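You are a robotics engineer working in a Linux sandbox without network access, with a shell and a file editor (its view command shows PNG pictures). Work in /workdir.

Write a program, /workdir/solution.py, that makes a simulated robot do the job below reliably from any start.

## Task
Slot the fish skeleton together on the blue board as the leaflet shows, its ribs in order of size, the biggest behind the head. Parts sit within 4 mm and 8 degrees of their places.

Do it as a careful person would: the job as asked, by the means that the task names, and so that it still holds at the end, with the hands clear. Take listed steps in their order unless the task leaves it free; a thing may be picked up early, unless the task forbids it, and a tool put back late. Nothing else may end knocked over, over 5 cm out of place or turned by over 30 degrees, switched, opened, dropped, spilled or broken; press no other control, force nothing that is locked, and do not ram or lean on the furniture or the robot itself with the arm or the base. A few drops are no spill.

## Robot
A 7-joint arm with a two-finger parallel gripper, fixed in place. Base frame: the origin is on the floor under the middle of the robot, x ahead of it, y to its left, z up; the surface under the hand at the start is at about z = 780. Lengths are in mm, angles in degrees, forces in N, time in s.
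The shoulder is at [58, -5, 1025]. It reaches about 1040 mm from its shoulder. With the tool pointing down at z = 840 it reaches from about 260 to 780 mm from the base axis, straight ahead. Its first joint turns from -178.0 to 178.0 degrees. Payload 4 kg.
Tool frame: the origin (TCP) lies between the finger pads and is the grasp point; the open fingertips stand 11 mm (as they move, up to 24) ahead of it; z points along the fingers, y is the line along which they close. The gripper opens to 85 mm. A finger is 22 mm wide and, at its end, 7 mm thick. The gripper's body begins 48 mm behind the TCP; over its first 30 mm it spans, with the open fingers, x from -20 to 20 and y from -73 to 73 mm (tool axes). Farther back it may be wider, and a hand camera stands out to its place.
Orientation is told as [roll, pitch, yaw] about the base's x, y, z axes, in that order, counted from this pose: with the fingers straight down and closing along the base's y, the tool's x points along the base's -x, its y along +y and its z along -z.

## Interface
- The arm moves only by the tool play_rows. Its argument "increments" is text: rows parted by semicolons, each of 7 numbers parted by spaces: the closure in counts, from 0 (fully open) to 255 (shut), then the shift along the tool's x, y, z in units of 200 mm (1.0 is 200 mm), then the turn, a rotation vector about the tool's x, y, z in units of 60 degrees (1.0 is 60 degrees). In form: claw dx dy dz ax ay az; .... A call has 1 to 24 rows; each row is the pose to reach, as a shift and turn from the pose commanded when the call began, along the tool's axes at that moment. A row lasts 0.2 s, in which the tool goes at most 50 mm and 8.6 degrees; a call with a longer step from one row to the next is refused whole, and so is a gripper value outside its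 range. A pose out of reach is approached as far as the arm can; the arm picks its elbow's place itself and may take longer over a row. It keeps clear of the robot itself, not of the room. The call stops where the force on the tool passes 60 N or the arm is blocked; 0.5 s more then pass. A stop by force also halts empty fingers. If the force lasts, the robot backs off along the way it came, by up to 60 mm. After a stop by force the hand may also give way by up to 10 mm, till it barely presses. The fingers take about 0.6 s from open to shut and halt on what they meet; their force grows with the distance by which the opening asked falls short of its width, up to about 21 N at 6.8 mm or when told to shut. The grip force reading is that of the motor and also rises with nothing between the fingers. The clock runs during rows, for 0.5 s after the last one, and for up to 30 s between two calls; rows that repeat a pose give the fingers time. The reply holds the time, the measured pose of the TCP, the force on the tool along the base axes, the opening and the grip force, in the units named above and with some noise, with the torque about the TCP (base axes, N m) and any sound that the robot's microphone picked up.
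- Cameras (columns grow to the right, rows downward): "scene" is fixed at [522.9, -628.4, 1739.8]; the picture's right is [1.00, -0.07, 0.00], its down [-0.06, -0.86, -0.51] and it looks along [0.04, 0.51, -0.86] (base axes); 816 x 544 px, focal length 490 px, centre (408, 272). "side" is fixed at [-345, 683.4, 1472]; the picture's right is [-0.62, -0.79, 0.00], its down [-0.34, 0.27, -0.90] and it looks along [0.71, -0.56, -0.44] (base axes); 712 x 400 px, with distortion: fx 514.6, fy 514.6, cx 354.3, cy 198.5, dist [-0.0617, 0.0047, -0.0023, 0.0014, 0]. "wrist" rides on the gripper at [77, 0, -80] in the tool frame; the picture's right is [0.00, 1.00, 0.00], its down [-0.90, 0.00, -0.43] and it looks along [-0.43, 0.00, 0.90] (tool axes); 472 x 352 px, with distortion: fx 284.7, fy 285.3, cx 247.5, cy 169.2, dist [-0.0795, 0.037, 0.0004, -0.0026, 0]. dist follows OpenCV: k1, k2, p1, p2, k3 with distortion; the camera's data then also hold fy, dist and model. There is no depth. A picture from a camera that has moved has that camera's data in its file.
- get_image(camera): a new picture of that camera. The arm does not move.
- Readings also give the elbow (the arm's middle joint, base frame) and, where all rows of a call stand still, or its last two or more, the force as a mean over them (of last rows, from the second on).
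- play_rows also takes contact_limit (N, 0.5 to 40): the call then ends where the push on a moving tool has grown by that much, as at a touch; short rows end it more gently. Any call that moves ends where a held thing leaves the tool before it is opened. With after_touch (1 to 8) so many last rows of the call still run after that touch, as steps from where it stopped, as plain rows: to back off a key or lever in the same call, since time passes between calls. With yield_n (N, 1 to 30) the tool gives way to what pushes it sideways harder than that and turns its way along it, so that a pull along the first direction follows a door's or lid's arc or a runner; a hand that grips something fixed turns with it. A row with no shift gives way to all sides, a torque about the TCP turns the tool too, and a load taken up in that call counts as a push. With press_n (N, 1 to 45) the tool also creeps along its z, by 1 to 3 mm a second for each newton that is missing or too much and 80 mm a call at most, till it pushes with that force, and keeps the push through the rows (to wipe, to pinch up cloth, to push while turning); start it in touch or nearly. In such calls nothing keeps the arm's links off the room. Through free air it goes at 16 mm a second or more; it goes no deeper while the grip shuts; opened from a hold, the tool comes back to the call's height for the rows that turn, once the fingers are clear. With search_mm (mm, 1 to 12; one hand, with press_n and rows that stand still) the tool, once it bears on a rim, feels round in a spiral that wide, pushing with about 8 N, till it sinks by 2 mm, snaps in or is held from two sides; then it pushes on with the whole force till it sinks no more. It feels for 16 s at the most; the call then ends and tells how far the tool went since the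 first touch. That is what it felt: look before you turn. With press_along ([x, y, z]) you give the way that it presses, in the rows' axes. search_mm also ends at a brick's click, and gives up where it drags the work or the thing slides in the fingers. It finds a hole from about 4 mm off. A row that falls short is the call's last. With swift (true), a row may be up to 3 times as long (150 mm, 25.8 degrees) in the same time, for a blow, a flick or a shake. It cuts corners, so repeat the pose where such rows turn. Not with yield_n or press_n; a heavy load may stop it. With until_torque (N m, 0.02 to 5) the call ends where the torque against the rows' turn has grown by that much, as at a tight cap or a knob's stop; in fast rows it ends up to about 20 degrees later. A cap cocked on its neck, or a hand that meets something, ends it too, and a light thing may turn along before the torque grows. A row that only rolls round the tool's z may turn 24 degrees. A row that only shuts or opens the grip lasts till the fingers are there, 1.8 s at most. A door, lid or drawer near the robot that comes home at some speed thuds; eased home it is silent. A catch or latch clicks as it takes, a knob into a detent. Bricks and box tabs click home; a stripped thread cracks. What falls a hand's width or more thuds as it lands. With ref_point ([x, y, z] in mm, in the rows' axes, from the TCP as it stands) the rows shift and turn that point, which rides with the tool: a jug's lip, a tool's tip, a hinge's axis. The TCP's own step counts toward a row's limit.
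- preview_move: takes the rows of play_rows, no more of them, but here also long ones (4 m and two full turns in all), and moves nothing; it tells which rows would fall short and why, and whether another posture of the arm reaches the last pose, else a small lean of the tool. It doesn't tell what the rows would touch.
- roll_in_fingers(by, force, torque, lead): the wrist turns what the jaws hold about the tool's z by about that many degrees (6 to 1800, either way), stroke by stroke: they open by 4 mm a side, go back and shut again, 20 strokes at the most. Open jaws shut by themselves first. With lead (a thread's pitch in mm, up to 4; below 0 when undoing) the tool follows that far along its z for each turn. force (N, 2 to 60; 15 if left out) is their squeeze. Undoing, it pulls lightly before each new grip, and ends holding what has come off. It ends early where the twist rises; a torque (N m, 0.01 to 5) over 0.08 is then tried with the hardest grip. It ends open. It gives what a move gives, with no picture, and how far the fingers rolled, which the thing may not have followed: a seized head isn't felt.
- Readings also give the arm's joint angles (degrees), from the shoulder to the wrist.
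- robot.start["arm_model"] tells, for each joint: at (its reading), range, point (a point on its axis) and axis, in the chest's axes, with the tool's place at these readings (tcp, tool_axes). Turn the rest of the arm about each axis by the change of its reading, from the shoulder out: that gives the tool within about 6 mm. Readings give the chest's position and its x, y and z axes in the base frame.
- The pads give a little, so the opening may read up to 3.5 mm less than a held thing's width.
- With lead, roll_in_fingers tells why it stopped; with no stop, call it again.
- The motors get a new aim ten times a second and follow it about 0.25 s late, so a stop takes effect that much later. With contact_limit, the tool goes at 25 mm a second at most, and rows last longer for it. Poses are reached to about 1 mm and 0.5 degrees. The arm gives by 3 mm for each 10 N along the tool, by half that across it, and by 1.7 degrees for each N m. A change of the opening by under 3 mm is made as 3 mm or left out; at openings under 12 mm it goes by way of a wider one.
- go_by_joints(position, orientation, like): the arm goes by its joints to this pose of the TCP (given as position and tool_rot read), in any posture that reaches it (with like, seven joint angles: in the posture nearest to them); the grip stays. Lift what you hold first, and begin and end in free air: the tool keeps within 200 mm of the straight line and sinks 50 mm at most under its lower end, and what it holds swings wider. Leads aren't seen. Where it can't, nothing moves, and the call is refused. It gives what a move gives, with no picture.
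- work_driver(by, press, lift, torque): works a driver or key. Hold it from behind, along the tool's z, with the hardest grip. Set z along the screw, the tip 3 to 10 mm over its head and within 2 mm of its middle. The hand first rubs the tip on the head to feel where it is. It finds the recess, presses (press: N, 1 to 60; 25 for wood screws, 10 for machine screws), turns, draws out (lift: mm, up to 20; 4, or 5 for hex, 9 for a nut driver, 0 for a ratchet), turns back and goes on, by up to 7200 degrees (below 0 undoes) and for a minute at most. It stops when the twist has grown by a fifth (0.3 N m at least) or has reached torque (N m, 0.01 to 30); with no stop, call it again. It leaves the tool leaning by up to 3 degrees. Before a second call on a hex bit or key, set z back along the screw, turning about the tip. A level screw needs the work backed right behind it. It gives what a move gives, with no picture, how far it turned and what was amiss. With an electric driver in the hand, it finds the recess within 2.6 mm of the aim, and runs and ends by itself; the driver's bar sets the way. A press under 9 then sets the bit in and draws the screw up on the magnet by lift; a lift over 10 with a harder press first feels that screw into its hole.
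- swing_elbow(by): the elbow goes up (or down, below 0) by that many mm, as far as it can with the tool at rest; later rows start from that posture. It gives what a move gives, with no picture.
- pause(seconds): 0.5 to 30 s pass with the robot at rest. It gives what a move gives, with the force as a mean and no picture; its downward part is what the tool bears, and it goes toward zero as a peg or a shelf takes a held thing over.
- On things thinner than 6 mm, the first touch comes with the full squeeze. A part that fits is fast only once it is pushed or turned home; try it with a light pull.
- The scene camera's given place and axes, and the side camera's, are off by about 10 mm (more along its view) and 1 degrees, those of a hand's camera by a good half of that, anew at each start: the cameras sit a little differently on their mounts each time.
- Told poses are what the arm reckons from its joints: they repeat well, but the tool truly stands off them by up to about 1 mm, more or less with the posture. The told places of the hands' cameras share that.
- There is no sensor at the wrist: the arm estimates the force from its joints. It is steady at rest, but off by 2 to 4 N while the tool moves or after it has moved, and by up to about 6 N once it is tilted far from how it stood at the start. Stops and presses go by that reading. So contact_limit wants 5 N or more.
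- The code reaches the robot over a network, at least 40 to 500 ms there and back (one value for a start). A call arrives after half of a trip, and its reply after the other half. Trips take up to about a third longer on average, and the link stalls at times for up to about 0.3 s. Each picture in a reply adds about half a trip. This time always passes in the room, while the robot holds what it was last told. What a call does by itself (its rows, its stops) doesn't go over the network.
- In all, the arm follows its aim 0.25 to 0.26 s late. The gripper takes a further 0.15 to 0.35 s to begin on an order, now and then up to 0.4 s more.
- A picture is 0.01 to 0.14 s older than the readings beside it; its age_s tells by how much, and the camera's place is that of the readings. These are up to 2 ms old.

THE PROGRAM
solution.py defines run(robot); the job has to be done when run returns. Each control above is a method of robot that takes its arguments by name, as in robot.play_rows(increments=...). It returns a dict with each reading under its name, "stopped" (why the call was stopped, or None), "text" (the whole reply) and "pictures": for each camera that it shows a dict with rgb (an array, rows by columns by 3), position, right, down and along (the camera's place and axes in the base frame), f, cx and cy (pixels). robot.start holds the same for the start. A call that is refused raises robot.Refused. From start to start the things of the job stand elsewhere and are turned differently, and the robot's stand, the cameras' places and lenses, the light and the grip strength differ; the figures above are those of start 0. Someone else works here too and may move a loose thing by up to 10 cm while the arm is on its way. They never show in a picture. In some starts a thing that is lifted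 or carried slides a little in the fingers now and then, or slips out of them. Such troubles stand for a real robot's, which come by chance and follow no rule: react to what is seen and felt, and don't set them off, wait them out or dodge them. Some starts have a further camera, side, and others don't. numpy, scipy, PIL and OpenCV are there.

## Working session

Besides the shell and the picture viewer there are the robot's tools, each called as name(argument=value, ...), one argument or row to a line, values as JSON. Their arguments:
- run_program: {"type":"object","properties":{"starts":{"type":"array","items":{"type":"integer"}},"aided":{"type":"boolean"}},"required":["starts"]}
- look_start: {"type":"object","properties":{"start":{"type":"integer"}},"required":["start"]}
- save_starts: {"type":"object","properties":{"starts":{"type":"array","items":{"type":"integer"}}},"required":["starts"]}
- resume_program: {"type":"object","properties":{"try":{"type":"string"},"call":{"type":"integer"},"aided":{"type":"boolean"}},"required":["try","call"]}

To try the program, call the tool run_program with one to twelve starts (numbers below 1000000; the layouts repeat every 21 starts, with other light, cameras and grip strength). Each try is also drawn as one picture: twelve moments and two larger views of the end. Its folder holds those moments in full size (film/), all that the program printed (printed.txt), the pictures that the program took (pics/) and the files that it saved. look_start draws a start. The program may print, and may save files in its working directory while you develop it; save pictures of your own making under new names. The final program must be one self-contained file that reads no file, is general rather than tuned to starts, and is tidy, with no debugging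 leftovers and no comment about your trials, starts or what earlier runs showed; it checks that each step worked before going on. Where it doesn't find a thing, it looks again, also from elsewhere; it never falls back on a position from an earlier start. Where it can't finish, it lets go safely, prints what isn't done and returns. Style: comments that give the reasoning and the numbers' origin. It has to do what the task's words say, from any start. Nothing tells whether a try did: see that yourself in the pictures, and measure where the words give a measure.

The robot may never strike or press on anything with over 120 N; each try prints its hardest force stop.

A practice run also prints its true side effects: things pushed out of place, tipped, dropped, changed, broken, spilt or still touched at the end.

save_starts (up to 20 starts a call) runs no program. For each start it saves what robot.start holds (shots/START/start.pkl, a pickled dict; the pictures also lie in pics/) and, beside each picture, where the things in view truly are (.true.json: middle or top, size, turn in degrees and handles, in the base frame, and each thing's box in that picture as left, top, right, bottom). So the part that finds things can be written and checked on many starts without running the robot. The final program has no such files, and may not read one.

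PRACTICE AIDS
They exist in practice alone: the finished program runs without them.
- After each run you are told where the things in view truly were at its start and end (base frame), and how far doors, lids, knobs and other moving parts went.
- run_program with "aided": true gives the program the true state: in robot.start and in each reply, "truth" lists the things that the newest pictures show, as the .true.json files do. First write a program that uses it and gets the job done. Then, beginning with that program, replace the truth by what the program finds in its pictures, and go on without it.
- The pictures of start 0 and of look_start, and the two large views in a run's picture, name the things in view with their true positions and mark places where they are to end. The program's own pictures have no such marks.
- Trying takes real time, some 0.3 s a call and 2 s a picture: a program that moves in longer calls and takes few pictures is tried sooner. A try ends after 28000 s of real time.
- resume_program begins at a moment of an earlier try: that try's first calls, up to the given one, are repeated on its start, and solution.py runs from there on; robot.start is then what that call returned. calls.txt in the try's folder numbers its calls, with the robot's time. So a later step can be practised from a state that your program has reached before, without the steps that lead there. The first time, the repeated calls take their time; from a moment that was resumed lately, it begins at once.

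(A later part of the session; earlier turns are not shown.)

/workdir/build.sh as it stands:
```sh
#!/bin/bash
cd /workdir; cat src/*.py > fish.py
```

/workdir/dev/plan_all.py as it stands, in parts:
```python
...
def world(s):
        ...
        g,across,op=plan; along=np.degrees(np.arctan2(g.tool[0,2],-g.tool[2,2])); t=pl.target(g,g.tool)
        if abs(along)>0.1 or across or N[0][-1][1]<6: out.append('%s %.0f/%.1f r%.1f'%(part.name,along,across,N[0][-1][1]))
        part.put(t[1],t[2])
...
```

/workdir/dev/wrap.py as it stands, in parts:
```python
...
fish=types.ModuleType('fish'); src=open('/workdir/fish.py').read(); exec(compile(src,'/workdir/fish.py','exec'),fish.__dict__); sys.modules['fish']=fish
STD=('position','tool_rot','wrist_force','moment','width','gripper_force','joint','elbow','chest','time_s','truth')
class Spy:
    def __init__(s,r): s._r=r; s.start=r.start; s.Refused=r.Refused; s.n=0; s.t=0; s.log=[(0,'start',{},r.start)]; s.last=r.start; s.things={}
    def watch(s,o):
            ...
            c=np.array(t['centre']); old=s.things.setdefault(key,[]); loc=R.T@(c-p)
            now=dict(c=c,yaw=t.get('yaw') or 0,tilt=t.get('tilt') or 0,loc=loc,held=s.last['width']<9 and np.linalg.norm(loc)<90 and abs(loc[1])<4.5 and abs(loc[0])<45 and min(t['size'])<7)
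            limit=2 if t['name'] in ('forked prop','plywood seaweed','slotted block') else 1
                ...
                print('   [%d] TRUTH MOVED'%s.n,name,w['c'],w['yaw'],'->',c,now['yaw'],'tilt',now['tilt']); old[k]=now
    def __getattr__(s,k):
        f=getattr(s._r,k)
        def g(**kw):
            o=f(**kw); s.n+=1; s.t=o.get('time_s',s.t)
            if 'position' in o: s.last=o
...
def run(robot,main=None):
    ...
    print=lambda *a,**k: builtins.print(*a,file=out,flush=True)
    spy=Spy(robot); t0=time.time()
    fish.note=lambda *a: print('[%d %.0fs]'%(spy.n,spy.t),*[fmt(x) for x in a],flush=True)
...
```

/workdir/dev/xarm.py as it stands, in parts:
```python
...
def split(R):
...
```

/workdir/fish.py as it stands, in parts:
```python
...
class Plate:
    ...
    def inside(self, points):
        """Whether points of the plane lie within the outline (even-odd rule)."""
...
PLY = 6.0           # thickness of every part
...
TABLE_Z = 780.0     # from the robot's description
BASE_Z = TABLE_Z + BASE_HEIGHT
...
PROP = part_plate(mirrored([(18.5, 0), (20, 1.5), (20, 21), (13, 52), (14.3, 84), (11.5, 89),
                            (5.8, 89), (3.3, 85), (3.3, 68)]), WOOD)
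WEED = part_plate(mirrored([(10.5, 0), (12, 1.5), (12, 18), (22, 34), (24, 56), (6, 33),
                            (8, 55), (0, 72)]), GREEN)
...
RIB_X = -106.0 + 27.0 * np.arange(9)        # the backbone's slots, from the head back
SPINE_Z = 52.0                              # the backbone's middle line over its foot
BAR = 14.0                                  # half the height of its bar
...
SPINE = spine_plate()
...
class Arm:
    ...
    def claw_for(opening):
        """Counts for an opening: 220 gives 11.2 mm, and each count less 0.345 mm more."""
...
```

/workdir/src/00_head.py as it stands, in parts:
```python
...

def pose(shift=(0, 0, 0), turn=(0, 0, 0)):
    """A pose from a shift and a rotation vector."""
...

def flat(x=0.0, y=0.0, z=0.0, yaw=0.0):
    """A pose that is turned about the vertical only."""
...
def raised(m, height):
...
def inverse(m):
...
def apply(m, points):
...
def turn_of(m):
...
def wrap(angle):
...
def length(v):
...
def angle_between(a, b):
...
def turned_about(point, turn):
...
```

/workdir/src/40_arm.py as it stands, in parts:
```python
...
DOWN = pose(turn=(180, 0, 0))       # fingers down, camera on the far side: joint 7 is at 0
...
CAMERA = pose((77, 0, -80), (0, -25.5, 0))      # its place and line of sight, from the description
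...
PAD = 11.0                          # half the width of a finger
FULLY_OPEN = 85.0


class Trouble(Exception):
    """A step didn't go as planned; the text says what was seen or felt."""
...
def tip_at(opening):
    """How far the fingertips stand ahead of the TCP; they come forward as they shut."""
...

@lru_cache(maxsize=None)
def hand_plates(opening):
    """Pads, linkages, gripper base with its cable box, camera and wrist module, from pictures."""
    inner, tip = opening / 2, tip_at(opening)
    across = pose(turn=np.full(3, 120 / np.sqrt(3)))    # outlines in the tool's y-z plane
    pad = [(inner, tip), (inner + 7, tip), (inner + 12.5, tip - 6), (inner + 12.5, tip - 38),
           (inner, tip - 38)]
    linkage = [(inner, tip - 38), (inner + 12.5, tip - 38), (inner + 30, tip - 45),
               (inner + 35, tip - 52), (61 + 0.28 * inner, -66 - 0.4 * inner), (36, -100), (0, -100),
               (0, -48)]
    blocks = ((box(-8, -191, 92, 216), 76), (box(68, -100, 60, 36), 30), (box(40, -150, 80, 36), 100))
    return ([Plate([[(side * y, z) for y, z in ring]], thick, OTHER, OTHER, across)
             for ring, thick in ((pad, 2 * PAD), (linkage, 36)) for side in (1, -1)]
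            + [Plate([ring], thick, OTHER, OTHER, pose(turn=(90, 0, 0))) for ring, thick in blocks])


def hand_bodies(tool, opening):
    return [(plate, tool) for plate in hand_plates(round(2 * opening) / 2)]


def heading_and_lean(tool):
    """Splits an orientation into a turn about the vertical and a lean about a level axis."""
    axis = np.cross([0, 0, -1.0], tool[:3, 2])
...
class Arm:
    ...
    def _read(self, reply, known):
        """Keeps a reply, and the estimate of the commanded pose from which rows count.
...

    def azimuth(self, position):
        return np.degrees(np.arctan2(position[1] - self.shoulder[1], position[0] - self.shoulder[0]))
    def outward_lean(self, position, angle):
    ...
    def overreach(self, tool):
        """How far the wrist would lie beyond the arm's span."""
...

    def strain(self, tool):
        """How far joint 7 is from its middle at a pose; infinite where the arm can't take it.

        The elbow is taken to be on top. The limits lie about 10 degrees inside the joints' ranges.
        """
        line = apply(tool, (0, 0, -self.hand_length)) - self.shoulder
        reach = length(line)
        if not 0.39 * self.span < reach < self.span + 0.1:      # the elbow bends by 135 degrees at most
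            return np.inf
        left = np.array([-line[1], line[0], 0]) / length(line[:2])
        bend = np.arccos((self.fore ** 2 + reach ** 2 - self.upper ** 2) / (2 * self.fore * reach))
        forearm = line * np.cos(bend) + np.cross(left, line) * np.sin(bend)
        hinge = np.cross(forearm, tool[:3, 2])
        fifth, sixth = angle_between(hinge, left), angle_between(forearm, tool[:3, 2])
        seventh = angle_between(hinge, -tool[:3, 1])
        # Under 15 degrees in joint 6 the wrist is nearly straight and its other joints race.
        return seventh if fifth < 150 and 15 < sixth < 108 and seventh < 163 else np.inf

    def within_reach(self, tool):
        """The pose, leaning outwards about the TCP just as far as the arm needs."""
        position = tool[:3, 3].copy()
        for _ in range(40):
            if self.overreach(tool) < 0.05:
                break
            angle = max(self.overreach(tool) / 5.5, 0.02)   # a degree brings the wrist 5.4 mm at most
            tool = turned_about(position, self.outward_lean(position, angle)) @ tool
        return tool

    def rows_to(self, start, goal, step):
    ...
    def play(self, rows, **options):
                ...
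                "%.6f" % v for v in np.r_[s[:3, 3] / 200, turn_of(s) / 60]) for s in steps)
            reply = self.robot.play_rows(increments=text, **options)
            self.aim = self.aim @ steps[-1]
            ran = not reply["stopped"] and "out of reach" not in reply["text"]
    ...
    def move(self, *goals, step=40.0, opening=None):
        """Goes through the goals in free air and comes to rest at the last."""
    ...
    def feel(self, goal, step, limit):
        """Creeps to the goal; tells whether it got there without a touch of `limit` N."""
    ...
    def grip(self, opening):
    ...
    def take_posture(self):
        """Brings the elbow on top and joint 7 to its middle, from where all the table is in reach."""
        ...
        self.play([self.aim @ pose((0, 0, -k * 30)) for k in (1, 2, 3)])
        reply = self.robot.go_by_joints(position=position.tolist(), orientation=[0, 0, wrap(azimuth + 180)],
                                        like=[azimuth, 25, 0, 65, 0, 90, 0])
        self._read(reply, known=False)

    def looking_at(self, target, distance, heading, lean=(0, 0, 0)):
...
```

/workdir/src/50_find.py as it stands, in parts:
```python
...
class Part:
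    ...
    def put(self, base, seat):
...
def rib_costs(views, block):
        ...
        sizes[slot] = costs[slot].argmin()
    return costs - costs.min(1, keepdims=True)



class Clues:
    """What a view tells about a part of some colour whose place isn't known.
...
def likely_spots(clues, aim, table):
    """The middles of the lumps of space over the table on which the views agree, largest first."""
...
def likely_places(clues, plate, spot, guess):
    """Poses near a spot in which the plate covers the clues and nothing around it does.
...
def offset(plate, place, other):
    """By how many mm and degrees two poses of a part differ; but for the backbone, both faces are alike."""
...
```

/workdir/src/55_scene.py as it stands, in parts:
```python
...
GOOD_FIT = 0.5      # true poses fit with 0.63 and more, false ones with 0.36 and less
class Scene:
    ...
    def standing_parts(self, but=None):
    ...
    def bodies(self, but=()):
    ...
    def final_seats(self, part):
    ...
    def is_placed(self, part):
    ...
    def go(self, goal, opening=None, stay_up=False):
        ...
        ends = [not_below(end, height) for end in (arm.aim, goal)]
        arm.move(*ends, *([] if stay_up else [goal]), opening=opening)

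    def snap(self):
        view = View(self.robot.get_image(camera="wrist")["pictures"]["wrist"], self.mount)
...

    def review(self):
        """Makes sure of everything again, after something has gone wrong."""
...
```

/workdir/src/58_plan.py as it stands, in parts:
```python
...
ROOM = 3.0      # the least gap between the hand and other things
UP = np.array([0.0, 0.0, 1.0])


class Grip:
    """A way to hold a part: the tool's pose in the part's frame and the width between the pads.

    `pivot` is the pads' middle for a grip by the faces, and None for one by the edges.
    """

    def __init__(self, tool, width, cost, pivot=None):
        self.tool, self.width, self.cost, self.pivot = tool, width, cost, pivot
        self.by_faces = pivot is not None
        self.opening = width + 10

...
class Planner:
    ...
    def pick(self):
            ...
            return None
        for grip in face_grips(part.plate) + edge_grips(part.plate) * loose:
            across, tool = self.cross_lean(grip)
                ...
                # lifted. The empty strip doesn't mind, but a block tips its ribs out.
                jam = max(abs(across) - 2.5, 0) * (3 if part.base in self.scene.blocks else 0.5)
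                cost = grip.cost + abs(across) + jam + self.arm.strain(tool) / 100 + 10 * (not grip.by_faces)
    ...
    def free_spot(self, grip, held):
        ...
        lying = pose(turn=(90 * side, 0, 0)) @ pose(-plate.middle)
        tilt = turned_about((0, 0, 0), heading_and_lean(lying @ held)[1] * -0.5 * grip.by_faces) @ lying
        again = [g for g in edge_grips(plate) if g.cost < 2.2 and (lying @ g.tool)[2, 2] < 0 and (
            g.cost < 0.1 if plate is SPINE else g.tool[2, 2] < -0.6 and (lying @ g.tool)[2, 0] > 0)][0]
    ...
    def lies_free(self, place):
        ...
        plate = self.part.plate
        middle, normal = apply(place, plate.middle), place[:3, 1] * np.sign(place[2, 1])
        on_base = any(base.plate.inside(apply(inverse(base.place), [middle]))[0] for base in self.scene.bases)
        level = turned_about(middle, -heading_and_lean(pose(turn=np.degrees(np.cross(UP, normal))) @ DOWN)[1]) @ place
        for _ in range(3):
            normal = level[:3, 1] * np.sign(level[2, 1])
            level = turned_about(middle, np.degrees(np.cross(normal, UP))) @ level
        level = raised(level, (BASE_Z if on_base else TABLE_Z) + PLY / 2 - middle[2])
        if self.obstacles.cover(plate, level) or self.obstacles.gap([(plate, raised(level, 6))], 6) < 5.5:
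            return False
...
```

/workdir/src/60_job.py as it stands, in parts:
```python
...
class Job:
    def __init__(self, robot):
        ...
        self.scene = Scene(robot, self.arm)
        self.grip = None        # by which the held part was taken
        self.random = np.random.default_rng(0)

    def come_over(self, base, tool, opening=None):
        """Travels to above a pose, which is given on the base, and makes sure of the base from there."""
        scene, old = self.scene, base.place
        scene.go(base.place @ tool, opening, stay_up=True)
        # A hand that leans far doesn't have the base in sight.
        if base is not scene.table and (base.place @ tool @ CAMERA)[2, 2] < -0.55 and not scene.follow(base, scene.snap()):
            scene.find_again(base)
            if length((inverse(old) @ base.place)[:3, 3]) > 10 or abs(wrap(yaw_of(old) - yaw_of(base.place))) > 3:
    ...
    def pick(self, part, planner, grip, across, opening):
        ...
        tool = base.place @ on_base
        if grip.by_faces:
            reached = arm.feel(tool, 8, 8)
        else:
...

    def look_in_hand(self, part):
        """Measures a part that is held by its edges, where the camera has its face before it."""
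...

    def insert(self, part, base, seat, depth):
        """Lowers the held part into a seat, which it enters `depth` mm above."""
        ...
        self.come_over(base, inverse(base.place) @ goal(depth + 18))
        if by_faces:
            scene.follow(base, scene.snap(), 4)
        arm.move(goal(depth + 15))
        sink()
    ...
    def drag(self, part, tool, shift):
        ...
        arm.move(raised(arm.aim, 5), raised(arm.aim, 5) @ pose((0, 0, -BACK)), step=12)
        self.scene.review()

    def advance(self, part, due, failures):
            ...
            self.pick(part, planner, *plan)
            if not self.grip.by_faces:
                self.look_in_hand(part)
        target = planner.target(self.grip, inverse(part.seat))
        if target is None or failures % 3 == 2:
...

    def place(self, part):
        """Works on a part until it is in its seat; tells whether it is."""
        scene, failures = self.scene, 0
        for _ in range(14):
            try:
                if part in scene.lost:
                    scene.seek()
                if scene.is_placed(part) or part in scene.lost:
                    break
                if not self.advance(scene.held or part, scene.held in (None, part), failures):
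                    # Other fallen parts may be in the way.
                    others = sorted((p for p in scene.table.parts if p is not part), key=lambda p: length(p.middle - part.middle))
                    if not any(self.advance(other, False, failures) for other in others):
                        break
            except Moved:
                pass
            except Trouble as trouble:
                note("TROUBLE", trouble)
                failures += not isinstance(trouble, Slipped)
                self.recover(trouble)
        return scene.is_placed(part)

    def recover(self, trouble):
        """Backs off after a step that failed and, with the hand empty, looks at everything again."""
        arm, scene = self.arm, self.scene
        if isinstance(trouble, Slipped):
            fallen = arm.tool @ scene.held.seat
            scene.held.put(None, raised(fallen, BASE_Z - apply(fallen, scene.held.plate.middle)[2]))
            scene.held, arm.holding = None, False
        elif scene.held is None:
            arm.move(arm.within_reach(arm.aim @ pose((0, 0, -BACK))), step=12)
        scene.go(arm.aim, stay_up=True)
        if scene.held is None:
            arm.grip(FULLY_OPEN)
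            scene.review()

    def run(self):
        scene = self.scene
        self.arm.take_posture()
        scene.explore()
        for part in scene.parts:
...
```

```bash
cd /workdir && cp -r src src_v2a && python - <<'E'
import re
def sub(f,a,b,n=1):
    s=open(f).read(); assert s.count(a)>=1,(f,a); assert n!=1 or s.count(a)==1,(f,a,s.count(a)); open(f,'w').write(s.replace(a,b))
A='src/40_arm.py'
sub(A,'''    def strain(self, tool):
        """How far joint 7 is from its middle at a pose; infinite where the arm can't take it.

        The elbow is taken to be on top. The limits lie about 10 degrees inside the joints' ranges.
        """
        line = apply(tool, (0, 0, -self.hand_length)) - self.shoulder
        reach = length(line)
        if not 0.39 * self.span < reach < self.span + 0.1:      # the elbow bends by 135 degrees at most
            return np.inf
        left = np.array([-line[1], line[0], 0]) / length(line[:2])
        bend = np.arccos((self.fore ** 2 + reach ** 2 - self.upper ** 2) / (2 * self.fore * reach))
        forearm = line * np.cos(bend) + np.cross(left, line) * np.sin(bend)
        hinge = np.cross(forearm, tool[:3, 2])
        fifth, sixth = angle_between(hinge, left), angle_between(forearm, tool[:3, 2])
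        seventh = angle_between(hinge, -tool[:3, 1])
        # Under 15 degrees in joint 6 the wrist is nearly straight and its other joints race.
        return seventh if fifth < 150 and 15 < sixth < 108 and seventh < 163 else np.inf

    def within_reach(self, tool):
        """The pose, leaning outwards about the TCP just as far as the arm needs."""
        position = tool[:3, 3].copy()
        for _ in range(40):
            if self.overreach(tool) < 0.05:
                break
            angle = max(self.overreach(tool) / 5.5, 0.02)   # a degree brings the wrist 5.4 mm at most
            tool = turned_about(position, self.outward_lean(position, angle)) @ tool
        return tool
''','''    def wrist_joints(self, tool):
        """How far joints 5, 6 and 7 are from their middles at a pose, with the elbow on top."""
        line = apply(tool, (0, 0, -self.hand_length)) - self.shoulder
        left, reach = np.array([-line[1], line[0], 0]) / length(line[:2]), length(line)
        bend = np.arccos(np.clip((self.fore ** 2 + reach ** 2 - self.upper ** 2) / (2 * self.fore * reach), -1, 1))
        forearm = line * np.cos(bend) + np.cross(left, line) * np.sin(bend)
        hinge = np.cross(forearm, tool[:3, 2])
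        return angle_between(hinge, left), angle_between(forearm, tool[:3, 2]), angle_between(hinge, -tool[:3, 1])

    def strain(self, tool):
        """How far joint 7 is from its middle at a pose; infinite where the arm can't take it."""
        if not -0.6 * self.span < self.overreach(tool) < 0.1:       # the elbow bends by 135 degrees at most
            return np.inf
        fifth, sixth, seventh = self.wrist_joints(tool)
        # Under 15 degrees in joint 6 the wrist is nearly straight and its other joints race.
        return seventh if fifth < 150 and 15 < sixth < SIXTH_LIMIT and seventh < SEVENTH_LIMIT else np.inf

    def within_reach(self, tool):
        """The pose, leaning outwards about the TCP just as far as the arm's span and joint 6 need."""
        position = tool[:3, 3].copy()
        for _ in range(40):
            # A degree brings the wrist 5.4 mm nearer at most.
            angle = max(self.overreach(tool) / 5.5, (self.wrist_joints(tool)[1] - SIXTH_LIMIT - 1) / 2)
            if angle < 0.01:
                break
            tool = turned_about(position, self.outward_lean(position, max(angle, 0.02))) @ tool
        return tool
''')
sub(A,'''FULLY_OPEN = 85.0
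''','''FULLY_OPEN = 85.0
SIXTH_LIMIT, SEVENTH_LIMIT = 108.0, 160.0       # joints 6 and 7 end at 117 and 175 degrees
''')
sub(A,'''            reply = self.robot.play_rows(increments=text, **options)
''','''            reply = self.call(self.robot.play_rows, increments=text, **options)
''')
sub(A,'''    def azimuth(self, position):''','''    def call(self, control, **arguments):
        try:
            return control(**arguments)
        except self.robot.Refused as refusal:
            raise Trouble("the robot refused a move: %s" % refusal) from None

    def azimuth(self, position):''')
sub(A,'''        reply = self.robot.go_by_joints(position=position.tolist(), orientation=[0, 0, wrap(azimuth + 180)],
                                        like=[azimuth, 25, 0, 65, 0, 90, 0])
        self._read(reply, known=False)
''','''        self._read(self.call(self.robot.go_by_joints, position=position.tolist(), like=[azimuth, 25, 0, 65, 0, 90, 0],
                             orientation=[0, 0, wrap(azimuth + 180)]), known=False)

    def raise_elbow(self):
        """The elbow sinks to the side over many moves, and the wrist's joints then come to their ends."""
        if abs(self.reply["joint angles"][2]) > 25:
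            note("elbow", self.reply["joint angles"], self.reply["elbow"], self.tool[:3, 3])
            self._read(self.call(self.robot.swing_elbow, by=200), known=True)
            note("  ->", self.reply["joint angles"], self.reply["elbow"], self.tool[:3, 3])
''')
S='src/55_scene.py'
sub(S,'''        arm.move(*ends, *([] if stay_up else [goal]), opening=opening)
''','''        arm.move(*ends, *([] if stay_up else [goal]), opening=opening)
        arm.raise_elbow()
''')
s=open(S).read()
i=s.index('    def review(self):')
s=s[:i]+'''    def review(self, spot):
        """Makes sure again of everything near a spot at which something has gone wrong."""
        def is_near(thing):
            return length(apply(thing.place, thing.plate.border)[:, :2] - spot[:2]).min() < 160

        for part in list(filter(is_near, self.table.parts)):
            part.put(None, part.place)
        for base in filter(is_near, self.bases):
            if base.parts:
                self.inspect(base, base.parts)
            else:
                self.find_again(base)
        self.seek()

    def floor(self, points):
        """The height of the table or of the base under each point."""
        over = [base.plate.inside(apply(inverse(base.place), points)) for base in self.bases]
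        return np.where(np.any(over, 0), BASE_Z, TABLE_Z)

    def at_rest(self, part, place):
        """A pose from pictures, made to lie on what is under it; None if nothing bears it.

        Pictures give heights to about 1.5 mm. Those on the leaflet seem to be parts in the air.
        """
        middle, border = apply(place, part.plate.middle), apply(place, part.plate.border)
        height = middle[2] - self.floor([middle])[0] - PLY / 2
        if abs(height) < 2.5 and np.ptp(border[:, 2]) < PLY + 4:
            return raised(levelled(part.plate, place), -height)
        if border[:, 2].min() < TABLE_Z - 4:
            return None
        borne = ((border[:, 2] - self.floor(border)).min() < 4
                 or Obstacles(self.standing_parts(), self.bases).gap([(part.plate, place)], 4) < 4)
        return raised(place, max(TABLE_Z - border[:, 2].min(), 0)) if borne else None

    def settle(self, part, place):
        """Notes a part that has been found: in its seat if it is well within the job's 4 mm and 8 degrees."""
        for seat in self.final_seats(part)[0]:
            away, turned = offset(part.plate, place, self.board.place @ seat)
            if away < 3.2 and turned < 6.5:
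                return part.put(self.board, seat)
        part.put(self.table, place)

    def seek(self):
        """Looks for the lost parts: where they were last, where they seem to be, then all over the table."""
        last, hints, tried = [(part, part.middle) for part in self.lost], [], []
        wide = [apply(flat(*self.arm.shoulder[:2], yaw=azimuth), (580, 0, TABLE_Z)) for azimuth in range(-70, 71, 35)]
        wide.sort(key=lambda aim: min((length(aim - middle) for _, middle in last), default=0))
        while self.lost and len(tried) < 14:
            close = [aim for aim in [middle for part, middle in last if part.base is None] + hints
                     if all(length(aim - old) > 25 for old in tried)]
            if not close and not wide:
                break
            tried.append(close[0] if close else wide.pop(0))
            hints += self.pick_out(self.look_around(tried[-1], 320 if close else 480), tried[-1], bool(close))

    def pick_out(self, views, aim, close):
        """Settles the lost parts that the views show well; returns spots that need a closer look."""
        spots = []
        for colour in sorted({part.plate.face for part in self.lost}) if len(views) > 1 else ():
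            clues = [Clues(view, self.bodies(), colour) for view in views]
            for spot in likely_spots(clues, aim, self.table.plate):
                if close and length(spot[:2] - aim[:2]) < 130:
                    tries = [(*self.refine(part, place, views, 3), part) for part in self.lost
                             if part.plate.face == colour
                             for place in likely_places(clues, part.plate, spot, part.place)]
                    for place, quality, part in sorted(tries, key=lambda each: -each[1]):
                        resting = self.at_rest(part, place) if quality >= GOOD_FIT else None
                        note("FOUND" if resting is not None else "not found", part.name, spot, apply(place, part.plate.middle), place[:3, 2], place[:3, 1], quality, [t[1] for t in tries])
                        if resting is not None:
                            self.settle(part, resting)
                            return self.pick_out(views, aim, close)
                        if quality < GOOD_FIT:
                            break
                # Further out there is only the leaflet.
                if length(spot[:2] - self.arm.shoulder[:2]) < 850:
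                    spots.append(spot)
        return spots
'''
open(S,'w').write(s)
F='src/50_find.py'
s=open(F).read().replace('keepdims=True)\n\n\n\nclass Clues','keepdims=True)\n\n\nclass Clues')
s+='''

def levelled(plate, place):
    """The pose turned about the part's middle so that its faces are level."""
    normal = place[:3, 1] * (1 if place[2, 1] > 0 else -1)
    axis = np.cross(normal, UP)
    return turned_about(apply(place, plate.middle), axis / max(length(axis), 1e-9) * angle_between(normal, UP)) @ place
'''
open(F,'w').write(s)
sub('src/00_head.py','''def pose(shift=''','''UP = np.array([0.0, 0.0, 1.0])


def pose(shift=''')
P='src/58_plan.py'
sub(P,'UP = np.array([0.0, 0.0, 1.0])\n','')
sub(P,'''    `pivot` is the pads' middle for a grip by the faces, and None for one by the edges.
    """

    def __init__(self, tool, width, cost, pivot=None):
        self.tool, self.width, self.cost, self.pivot = tool, width, cost, pivot
''','''    `pivot` is the pads' middle for a grip by the faces, and None for one by the edges.
    `on_bed` tells that the fingertips go down to what the part lies on.
    """

    def __init__(self, tool, width, cost, pivot=None, on_bed=False):
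        self.tool, self.width, self.cost, self.pivot, self.on_bed = tool, width, cost, pivot, on_bed
''')
sub(P,'''@lru_cache(maxsize=None)
def edge_grips(plate):
    """Grips by the edges, for a part that lies on a face, with the fingertips 0.8 mm over its bed.

    Those that lean towards the part's top let the hand stand it up by leaning the other way.
    """
    if plate is SPINE:
        holds = [((x, 0, SPINE_Z), 2 * BAR, 0, abs(x + 12) / 20) for x in RIB_X[2:5] + 13.5]
    else:
        # Where the two edges are parallel, or nearly so.
        heights = {PROP: (68, 12), WEED: (46, 10)}.get(plate, plate.high[1] * np.array([0.5, 0.62, 0.38]))
        holds = [((0, 0, z), 2 * plate.border[np.abs(plate.border[:, 2] - z) < 5, 0].max(), 90, 2.0 * (k > 0))
                 for k, z in enumerate(heights)]
    grips = []
    for point, width, yaw, cost in holds:
        for side in (1, -1):
            # The frame in which the part lies flat with that side up; the fingers close along y.
            bed = pose(point, (-90 * side, 0, 0)) @ flat(z=0.8 - PLY / 2, yaw=yaw)
            grips += [Grip(bed @ fingertips(lean, width) @ flat(yaw=flip), width, cost + abs(lean) / 20)
                      for lean in (0, 25, -25, 42, -42, 52, -52) for flip in (0, 180)]
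    return grips
''','''def edge_holds(plate):
    """Where two edges are parallel or nearly so: (middle, width, turn of the fingers, cost), best first."""
    if plate is SPINE:
        return [((x, 0, SPINE_Z), 2 * BAR, 0, abs(x + 12) / 20) for x in RIB_X[[3, 2, 4]] + 13.5]
    heights = {PROP: (76, 12), WEED: (50, 10)}.get(plate, plate.high[1] * np.array([0.5, 0.62, 0.38]))
    return [((0, 0, z), 2 * plate.border[np.abs(plate.border[:, 2] - z) < 7, 0].max(), 90, 2.0 * (k > 0))
            for k, z in enumerate(heights)]


@lru_cache(maxsize=None)
def upright_edge_grips(plate):
    """Grips by the edges of a standing part, with which the hand may lean across it without twisting it."""
    point, width = edge_holds(plate)[0][:2]
    ahead = pose((0, 0, 12 - tip_at(width)))
    # A rib's top would meet the palm, and the backbone's edges are its top and its bottom.
    return [Grip(pose(point, (lean, 0, 0)) @ flat(yaw=yaw) @ DOWN @ ahead, width, abs(lean) / 6)
            for lean in range(-36, 37, 2) for yaw in (90, -90) if plate in (PROP, WEED)]


@lru_cache(maxsize=None)
def edge_grips(plate):
    """Grips by the edges of a part that lies on a face, with the fingertips 0.8 mm over its bed.

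    Those that lean towards the part's top let the hand stand it up by leaning the other way.
    """
    grips = []
    for point, width, yaw, cost in edge_holds(plate):
        for side in (1, -1):
            # The frame in which the part lies flat with that side up; the fingers close along y.
            bed = pose(point, (-90 * side, 0, 0)) @ flat(z=0.8 - PLY / 2, yaw=yaw)
            grips += [Grip(bed @ fingertips(lean, width) @ flat(yaw=flip), width, cost + abs(lean) / 20, on_bed=True)
                      for lean in (0, 25, -25, 42, -42, 52, -52) for flip in (0, 180)]
    return grips
''')
sub(P,"for grip in face_grips(part.plate) + edge_grips(part.plate) * loose:","for grip in face_grips(part.plate) + upright_edge_grips(part.plate) + edge_grips(part.plate) * loose:")
sub(P,"(3 if part.base in self.scene.blocks else 0.5)","(20 if part.base in self.scene.blocks else 0.5)")
sub(P,'''        tilt = turned_about((0, 0, 0), heading_and_lean(lying @ held)[1] * -0.5 * grip.by_faces) @ lying
''','''        # The hand can lean by 48 degrees at the table; the part falls through the rest as it is let go.
        lean = heading_and_lean(lying @ held)[1]
        tilt = pose(turn=lean * min(48 / max(length(lean), 1) - 1, 0)) @ lying
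''')
sub(P,'''        middle, normal = apply(place, plate.middle), place[:3, 1] * np.sign(place[2, 1])
        on_base = any(base.plate.inside(apply(inverse(base.place), [middle]))[0] for base in self.scene.bases)
        level = turned_about(middle, -heading_and_lean(pose(turn=np.degrees(np.cross(UP, normal))) @ DOWN)[1]) @ place
        for _ in range(3):
            normal = level[:3, 1] * np.sign(level[2, 1])
            level = turned_about(middle, np.degrees(np.cross(normal, UP))) @ level
        level = raised(level, (BASE_Z if on_base else TABLE_Z) + PLY / 2 - middle[2])
''','''        middle = apply(place, plate.middle)
        level = raised(levelled(plate, place), self.scene.floor([middle])[0] + PLY / 2 - middle[2])
''')
J='src/60_job.py'
sub(J,'''        scene.go(base.place @ tool, opening, stay_up=True)
        # A hand that leans far doesn't have the base in sight.
        if base is not scene.table and (base.place @ tool @ CAMERA)[2, 2] < -0.55 and not scene.follow(base, scene.snap()):
''','''        scene.go(base.place @ tool, opening, stay_up=True)
        if base is not scene.table and not self.glance(base, 10):
''')
sub(J,'''    def come_over(self, base, tool, opening=None):''','''    def glance(self, base, doubt):
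        """Looks from where the hand is; tells whether the base seems to be where it was."""
        arm, scene, part = self.arm, self.scene, self.scene.held
        view = scene.snap()
        # A part that is held by its edges shows its face to the camera, so any slide can be measured.
        if part is not None and not self.grip.by_faces:
            held, place = view.hand.pop(), arm.tool @ part.seat
            if abs(place[:3, 1] @ (view.camera[:3, 3] - place[:3, 3])) > 50:
                place, quality = scene.refine(part, place, [view], 14, (3, 8, 3, 6, 3, 3))
                note("in hand", (inverse(arm.tool @ part.seat) @ place)[:3, 3], turn_of(inverse(arm.tool @ part.seat) @ place), quality)
                if quality >= GOOD_FIT:
                    part.seat = inverse(arm.tool) @ place
            view.hand.append((held[0], arm.tool @ part.seat))
        # A hand that leans far doesn't have the base in sight.
        return view.camera[2, 2] > -0.55 or scene.follow(base, view, doubt)

    def come_over(self, base, tool, opening=None):''')
s=open(J).read()
i=s.index('    def look_in_hand'); j=s.index('    def insert(')
s=s[:i]+s[j:]
open(J,'w').write(s)
sub(J,'''        if by_faces:
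            scene.follow(base, scene.snap(), 4)
''','''        self.glance(base, 4)
''')
sub(J,'''            if not self.grip.by_faces:
                self.look_in_hand(part)
''','')
sub(J,'''        if grip.by_faces:
            reached = arm.feel(tool, 8, 8)''','''        if not grip.on_bed:
            reached = arm.feel(tool, 8, 8)''')
sub(J,"        self.scene.review()\n","        self.scene.review(part.middle)\n")
s=open(J).read()
i=s.index('    def place(self, part):')
s=s[:i]+'''    def place(self, part):
        """Works on a part until it is in its seat; tells whether it is."""
        scene, failures = self.scene, 0
        for _ in range(14):
            try:
                self.recover()
                if part in scene.lost:
                    scene.seek()
                if scene.is_placed(part) or part in scene.lost:
                    break
                if not self.advance(scene.held or part, scene.held in (None, part), failures):
                    # Other fallen parts may be in the way.
                    others = sorted((p for p in scene.table.parts if p is not part), key=lambda p: length(p.middle - part.middle))
                    if not any(self.advance(other, False, failures) for other in others):
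                        break
            except Moved:
                pass
            except Trouble as trouble:
                note("TROUBLE", trouble)
                self.mishap = self.arm.tool[:3, 3]
                if isinstance(trouble, Slipped):
                    fallen = self.arm.tool @ scene.held.seat
                    scene.held.put(None, raised(fallen, BASE_Z - apply(fallen, scene.held.plate.middle)[2]))
                    scene.held, self.arm.holding = None, False
                else:
                    failures += 1
        return scene.is_placed(part)

    def recover(self):
        """Backs off after a step that failed and, with the hand empty, looks at all around again."""
        arm, scene = self.arm, self.scene
        if self.mishap is None:
            return
        try:
            if scene.held is None:
                arm.move(arm.aim @ pose((0, 0, -BACK)), step=12)
            scene.go(arm.aim, stay_up=True)
        except Slipped:
            raise
        except Trouble:
            arm.take_posture()
        if scene.held is None:
            arm.grip(FULLY_OPEN)
            scene.review(self.mishap)
        self.mishap = None

    def run(self):
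        scene = self.scene
        self.arm.take_posture()
        scene.explore()
        for part in scene.parts:
            if not self.place(part):
                note("GAVE UP", part.name)
                if part.plate in (PROP, SPINE):
                    break
        scene.inspect(scene.board, scene.board.parts)
        note("NOT DONE", [part.name for part in scene.parts if not scene.is_placed(part)])
        self.arm.grip(FULLY_OPEN)


def note(*items):
    pass


def run(robot):
    Job(robot).run()
'''
s=s.replace('''        self.grip = None        # by which the held part was taken
''','''        self.grip = None        # by which the held part was taken
        self.mishap = None      # where the last step failed, until things there have been looked at
''')
open(J,'w').write(s)
E
./build.sh && cat > dev/board_truth.py <<'E'
E
sed -i 's/    if b: out\[.board.\]=flat(\*b\[0\]\[.centre.\]\[:2\],798,b\[0\]\[.yaw.\])/&\n    elif s%21==11: out["board"]=flat(582,0,798,-90)/' dev/tw.py && sed -i "s/out.append('%s %.0f\/%.1f r%.1f'%(part.name,along,across,N\[0\]\[-1\]\[1\]))/out.append('%s %s%.0f\/%.1f r%.1f'%(part.name,'' if g.by_faces else 'EDGE%.0f '%np.degrees(np.arcsin(g.tool[1,2])),along,across,N[0][-1][1]))/; s/if abs(along)>0.1 or across/if not g.by_faces or abs(along)>0.1 or across/" dev/plan_all.py && time python dev/plan_all.py
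```

```text
0 10.7s seaweed 6/0.0 r8.0 | rib 104 4/0.0 r8.0
1 no board
2 13.5s prop 2/0.0 r8.0 | backbone 0/12.0 r8.0
3 12.5s seaweed 12/0.0 r8.0 | backbone 0/6.5 r8.0
4 11.5s seaweed 10/0.0 r8.0
5 12.1s seaweed 6/0.0 r8.0
6 13.3s 
7 no board
8 no board
9 14.8s seaweed 12/0.0 r8.0 | rib 131 14/0.0 r8.0 | rib 104 26/-2.5 r8.0
10 12.3s seaweed 12/0.0 r8.0 | backbone 0/1.5 r8.0
11 12.0s prop 2/0.0 r8.0 | prop 8/0.0 r8.0 | seaweed EDGE10 0/0.0 r4.2
12 15.6s prop 6/0.0 r8.0 | seaweed EDGE6 0/0.0 r8.0
13 12.4s seaweed 10/0.0 r8.0 | backbone 0/8.5 r8.0
14 11.4s prop 6/0.0 r8.0 | seaweed 2/0.0 r8.0
15 no board
16 13.0s prop 2/0.0 r8.0 | backbone 0/7.5 r8.0
17 13.8s seaweed 6/0.0 r8.0 | rib 104 4/0.0 r8.0
18 11.6s seaweed 10/0.0 r8.0
19 14.4s prop 8/0.0 r8.0 | seaweed 44/4.5 r4.4
20 18.6s seaweed 8/0.0 r8.0 | rib 104 16/0.0 r8.0
real	3m44.174s
user	3m43.845s
sys	0m0.384s
```

```bash
cd /workdir && python - <<'E'
def sub(f,a,b,n=1):
    s=open(f).read(); assert s.count(a)==1,(f,a,s.count(a)); open(f,'w').write(s.replace(a,b))
P='src/58_plan.py'
sub(P,'''    ahead = pose((0, 0, 12 - tip_at(width)))
    # A rib's top would meet the palm, and the backbone's edges are its top and its bottom.
    return [Grip(pose(point, (lean, 0, 0)) @ flat(yaw=yaw) @ DOWN @ ahead, width, abs(lean) / 6)
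            for lean in range(-36, 37, 2) for yaw in (90, -90) if plate in (PROP, WEED)]
''','''    # A rib's top would meet the palm, and the backbone's edges are its top and its bottom.
    return [Grip(pose(point, (lean, 0, 0)) @ flat(yaw=yaw) @ DOWN @ pose((0, 0, beyond - tip_at(width))),
                 width, abs(lean) / 6 + 12 - beyond)
            for lean in range(-30, 31) for yaw in (90, -90) for beyond in (12, 4) if plate in (PROP, WEED)]
''')
E
./build.sh; cat > dev/t1.py <<'E'
from plan_all import *
for s in (11,19,12):
    sc=world(s)
    for part in sc.parts[:4]:
        pl=Planner(sc,part,True); N=[]; fish.note=lambda *a:N.append(a)
        g,across,op=pl.pick(); t=pl.target(g,g.tool); print(s,N[0])
        if part is sc.parts[3] and s==19:
            for g in upright_edge_grips(WEED):
                tool=part.place@g.tool
                if sc.arm.strain(tool)<np.inf and sc.arm.strain(raised(tool,13))<np.inf and abs(g.tool[1,2])<0.35: print(g.cost,g.tool[:3,2],sc.arm.strain(tool),[round(pl.obstacles.room([t],g.opening),1) for t in way_in(tool)])
        part.put(t[1],t[2])
E
cd dev && python t1.py
```

```text
11 ('grip', 'prop', 'faces', array([ 3.48994967e-02, -1.22464680e-16, -9.99390827e-01]), array([0.99939083, 0.        , 0.0348995 ]), np.float64(0.0), (np.float64(3.551529535624816), 8.0, 'board'))
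11 ('grip', 'prop', 'faces', array([ 1.39173101e-01, -1.22464680e-16, -9.90268069e-01]), array([0.99026807, 0.        , 0.1391731 ]), np.float64(0.0), (np.float64(3.9912741094624824), 8.0, 'board'))
11 ('grip', 'seaweed', 'faces', array([ 1.49975978e-32,  1.22464680e-16, -1.00000000e+00]), array([-1.0000000e+00,  1.2246468e-16,  0.0000000e+00]), np.float64(0.0), (np.float64(4.420438727444613), 8.0, 'board'))
11 ('grip', 'seaweed', 'edges', array([ 1.22464680e-16,  1.73648178e-01, -9.84807753e-01]), array([6.12323400e-17, 9.84807753e-01, 1.73648178e-01]), 0, (np.float64(19.339607098054472), np.float64(4.214221833567501), 'board'))
19 ('grip', 'prop', 'faces', array([ 0.0000000e+00, -1.2246468e-16, -1.0000000e+00]), array([1., 0., 0.]), np.float64(0.0), (np.float64(3.101202694109343), 8.0, 'board'))
19 ('grip', 'prop', 'faces', array([ 1.39173101e-01, -1.22464680e-16, -9.90268069e-01]), array([0.99026807, 0.        , 0.1391731 ]), np.float64(0.0), (np.float64(3.973639357160955), 8.0, 'board'))
19 ('grip', 'seaweed', 'faces', array([ 1.49975978e-32,  1.22464680e-16, -1.00000000e+00]), array([-1.0000000e+00,  1.2246468e-16,  0.0000000e+00]), np.float64(0.0), (np.float64(4.191343379487264), 8.0, 'board'))
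19 ('grip', 'seaweed', 'edges', array([ 1.22464680e-16,  1.90808995e-01, -9.81627183e-01]), array([6.12323400e-17, 9.81627183e-01, 1.90808995e-01]), 0, (np.float64(23.959167795028815), 8.0, 'board'))
1.833333333333334 [ 1.22464680e-16  1.90808995e-01 -9.81627183e-01] 17.079319185547696 [np.float64(2.6), 8.0, 8.0, 8.0, 8.0, 8.0, 8.0, 8.0]
9.833333333333334 [ 1.22464680e-16  1.90808995e-01 -9.81627183e-01] 17.081384827671485 [8.0, 8.0, 8.0, 8.0, 8.0, 8.0, 8.0, 8.0]
2.0 [ 1.22464680e-16  2.07911691e-01 -9.78147601e-01] 17.44272489624495 [np.float64(1.0), 8.0, 8.0, 8.0, 8.0, 8.0, 8.0, 8.0]
10.0 [ 1.22464680e-16  2.07911691e-01 -9.78147601e-01] 17.44782986536808 [np.float64(7.2), 8.0, 8.0, 8.0, 8.0, 8.0, 8.0, 8.0]
2.166666666666666 [ 1.22464680e-16  2.24951054e-01 -9.74370065e-01] 17.82150939496618 [np.float64(0.0), 8.0, 8.0, 8.0, 8.0, 8.0, 8.0, 8.0]
10.166666666666666 [ 1.22464680e-16  2.24951054e-01 -9.74370065e-01] 17.829290207171276 [np.float64(5.5), 8.0, 8.0, 8.0, 8.0, 8.0, 8.0, 8.0]
2.333333333333334 [ 1.22464680e-16  2.41921896e-01 -9.70295726e-01] 18.22277341857862 [np.float64(0.0), np.float64(7.5), 8.0, 8.0, 8.0, 8.0, 8.0, 8.0]
10.333333333333334 [ 1.22464680e-16  2.41921896e-01 -9.70295726e-01] 18.23314181582939 [np.float64(4.1), 8.0, 8.0, 8.0, 8.0, 8.0, 8.0, 8.0]
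2.5 [ 1.22464680e-16  2.58819045e-01 -9.65925826e-01] 18.650931561472504 [np.float64(0.0), np.float64(6.0), 8.0, 8.0, 8.0, 8.0, 8.0, 8.0]
10.5 [ 1.22464680e-16  2.58819045e-01 -9.65925826e-01] 18.663911158521945 [np.float64(2.4), 8.0, 8.0, 8.0, 8.0, 8.0, 8.0, 8.0]
2.666666666666666 [ 1.22464680e-16  2.75637356e-01 -9.61261696e-01] 19.109591823545873 [np.float64(0.0), np.float64(4.2), 8.0, 8.0, 8.0, 8.0, 8.0, 8.0]
10.666666666666666 [ 1.22464680e-16  2.75637356e-01 -9.61261696e-01] 19.12526756362898 [np.float64(0.8), 8.0, 8.0, 8.0, 8.0, 8.0, 8.0, 8.0]
2.833333333333334 [ 1.22464680e-16  2.92371705e-01 -9.56304756e-01] 19.602198467122708 [np.float64(0.0), np.float64(2.6), 8.0, 8.0, 8.0, 8.0, 8.0, 8.0]
10.833333333333334 [ 1.22464680e-16  2.92371705e-01 -9.56304756e-01] 19.620697479666163 [np.float64(0.0), 8.0, 8.0, 8.0, 8.0, 8.0, 8.0, 8.0]
3.0 [ 1.22464680e-16  3.09016994e-01 -9.51056516e-01] 20.132326170922084 [np.float64(0.0), np.float64(1.5), 8.0, 8.0, 8.0, 8.0, 8.0, 8.0]
11.0 [ 1.22464680e-16  3.09016994e-01 -9.51056516e-01] 20.153810390318363 [np.float64(0.0), 8.0, 8.0, 8.0, 8.0, 8.0, 8.0, 8.0]
3.166666666666666 [ 1.22464680e-16  3.25568154e-01 -9.45518576e-01] 20.70385409112573 [np.float64(0.0), np.float64(0.3), 8.0, 8.0, 8.0, 8.0, 8.0, 8.0]
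11.166666666666666 [ 1.22464680e-16  3.25568154e-01 -9.45518576e-01] 20.72851835287449 [np.float64(0.0), 8.0, 8.0, 8.0, 8.0, 8.0, 8.0, 8.0]
3.166666666666666 [-1.22464680e-16  3.25568154e-01 -9.45518576e-01] 159.29614590887425 [np.float64(1.2), np.float64(3.0), 8.0, 8.0, 8.0, 8.0, 8.0, 8.0]
11.166666666666666 [-1.22464680e-16  3.25568154e-01 -9.45518576e-01] 159.27148164712548 [np.float64(3.0), np.float64(7.1), 8.0, 8.0, 8.0, 8.0, 8.0, 8.0]
3.333333333333334 [ 1.22464680e-16  3.42020143e-01 -9.39692621e-01] 21.321096733595663 [np.float64(0.0), np.float64(0.0), 8.0, 8.0, 8.0, 8.0, 8.0, 8.0]
11.333333333333334 [ 1.22464680e-16  3.42020143e-01 -9.39692621e-01] 21.349170005934045 [np.float64(0.0), np.float64(7.0), 8.0, 8.0, 8.0, 8.0, 8.0, 8.0]
3.333333333333334 [-1.22464680e-16  3.42020143e-01 -9.39692621e-01] 158.67890326640432 [np.float64(0.0), np.float64(3.0), 8.0, 8.0, 8.0, 8.0, 8.0, 8.0]
11.333333333333334 [-1.22464680e-16  3.42020143e-01 -9.39692621e-01] 158.65082999406593 [np.float64(3.0), np.float64(6.2), 8.0, 8.0, 8.0, 8.0, 8.0, 8.0]
12 ('grip', 'prop', 'faces', array([ 0.0000000e+00, -1.2246468e-16, -1.0000000e+00]), array([1., 0., 0.]), np.float64(0.0), (np.float64(3.120799381036296), 8.0, 'board'))
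12 ('grip', 'prop', 'faces', array([ 1.04528463e-01, -1.22464680e-16, -9.94521895e-01]), array([0.9945219 , 0.        , 0.10452846]), np.float64(0.0), (np.float64(3.4029213871355437), 8.0, 'board'))
12 ('grip', 'seaweed', 'faces', array([ 1.49975978e-32,  1.22464680e-16, -1.00000000e+00]), array([-1.0000000e+00,  1.2246468e-16,  0.0000000e+00]), np.float64(0.0), (np.float64(3.709668138040478), 8.0, 'board'))
12 ('grip', 'seaweed', 'edges', array([ 1.22464680e-16,  8.71557427e-02, -9.96194698e-01]), array([6.12323400e-17, 9.96194698e-01, 8.71557427e-02]), 0, (np.float64(14.661783818538003), 8.0, 'board'))
```

```bash
cd /workdir && python - <<'E'
def sub(f,a,b,n=1):
    s=open(f).read(); assert s.count(a)==1,(f,a,s.count(a)); open(f,'w').write(s.replace(a,b))
W='dev/wrap.py'
sub(W,"            o=f(**kw); s.n+=1;","            hit=k=='play_rows' and s.inject(kw)\n            o=f(**kw)\n            if hit: o=dict(o,stopped='the held thing left the tool (injected)')\n            s.n+=1;")
sub(W,"    def __getattr__(s,k):","""    def inject(s,kw):
        job=JOBS[-1] if JOBS else None
        if not job or not PLAN or job.scene.held is None or not job.arm.holding: return False
        rows=kw['increments'].split('; ')
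        for item in PLAN:
            name,kind,frac=item
            if job.scene.held.name!=name or len(rows)<8 or 'press_n' in kw: continue
            last=np.array(rows[-1].split(),float)
            R=job.arm.aim[:3,:3]; d=R@last[1:4]*200
            if (kind=='travel' and np.hypot(*d[:2])>90) or (kind=='down' and 'contact_limit' in kw and d[2]<-40):
                k=min(int(frac*len(rows)),len(rows)-1); rows=(rows+[rows[-1]]*3)[:k+3][:24]
                claw=job.arm.claw_for(job.arm.width+8)
                kw['increments']='; '.join(rows[:k]+['%d '%claw+r.split(' ',1)[1] for r in rows[k:]]); kw.pop('contact_limit',None)
                PLAN.remove(item); print('   [%d] INJECTED'%(s.n+1),item); return True
        return False
    def __getattr__(s,k):""")
sub(W,"class Spy:","""import json,os
JOBS=[]; _init=fish.Job.__init__
def _keep(self,robot): _init(self,robot); JOBS.append(self)
fish.Job.__init__=_keep
PLAN=json.load(open('/workdir/dev/inject.json')).get(os.getcwd().split('start')[-1],[])
class Spy:""")
sub(W,"and min(t['size'])<7)","and min(t['size'])<7 and bool(JOBS and JOBS[-1].arm.holding))")
sub(W,"held=s.last['width']<9 and","held=s.last['width']<70 and")
sub(W,"    spy=Spy(robot); t0=time.time()","    spy=Spy(robot); t0=time.time(); print('plan',PLAN,os.getcwd())")
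E
cat > dev/inject.json <<'E'
{"11": [["rib 2","travel",0.5]],
 "19": [["prop","travel",0.6],["rib 5","travel",0.95]],
 "9": [["seaweed","travel",0.9],["rib 8","travel",0.15]],
 "0": [["backbone","travel",0.5]]}
E
python -c "
import sys; sys.path.insert(0,'dev'); import wrap"
```

```text
(no output)
```

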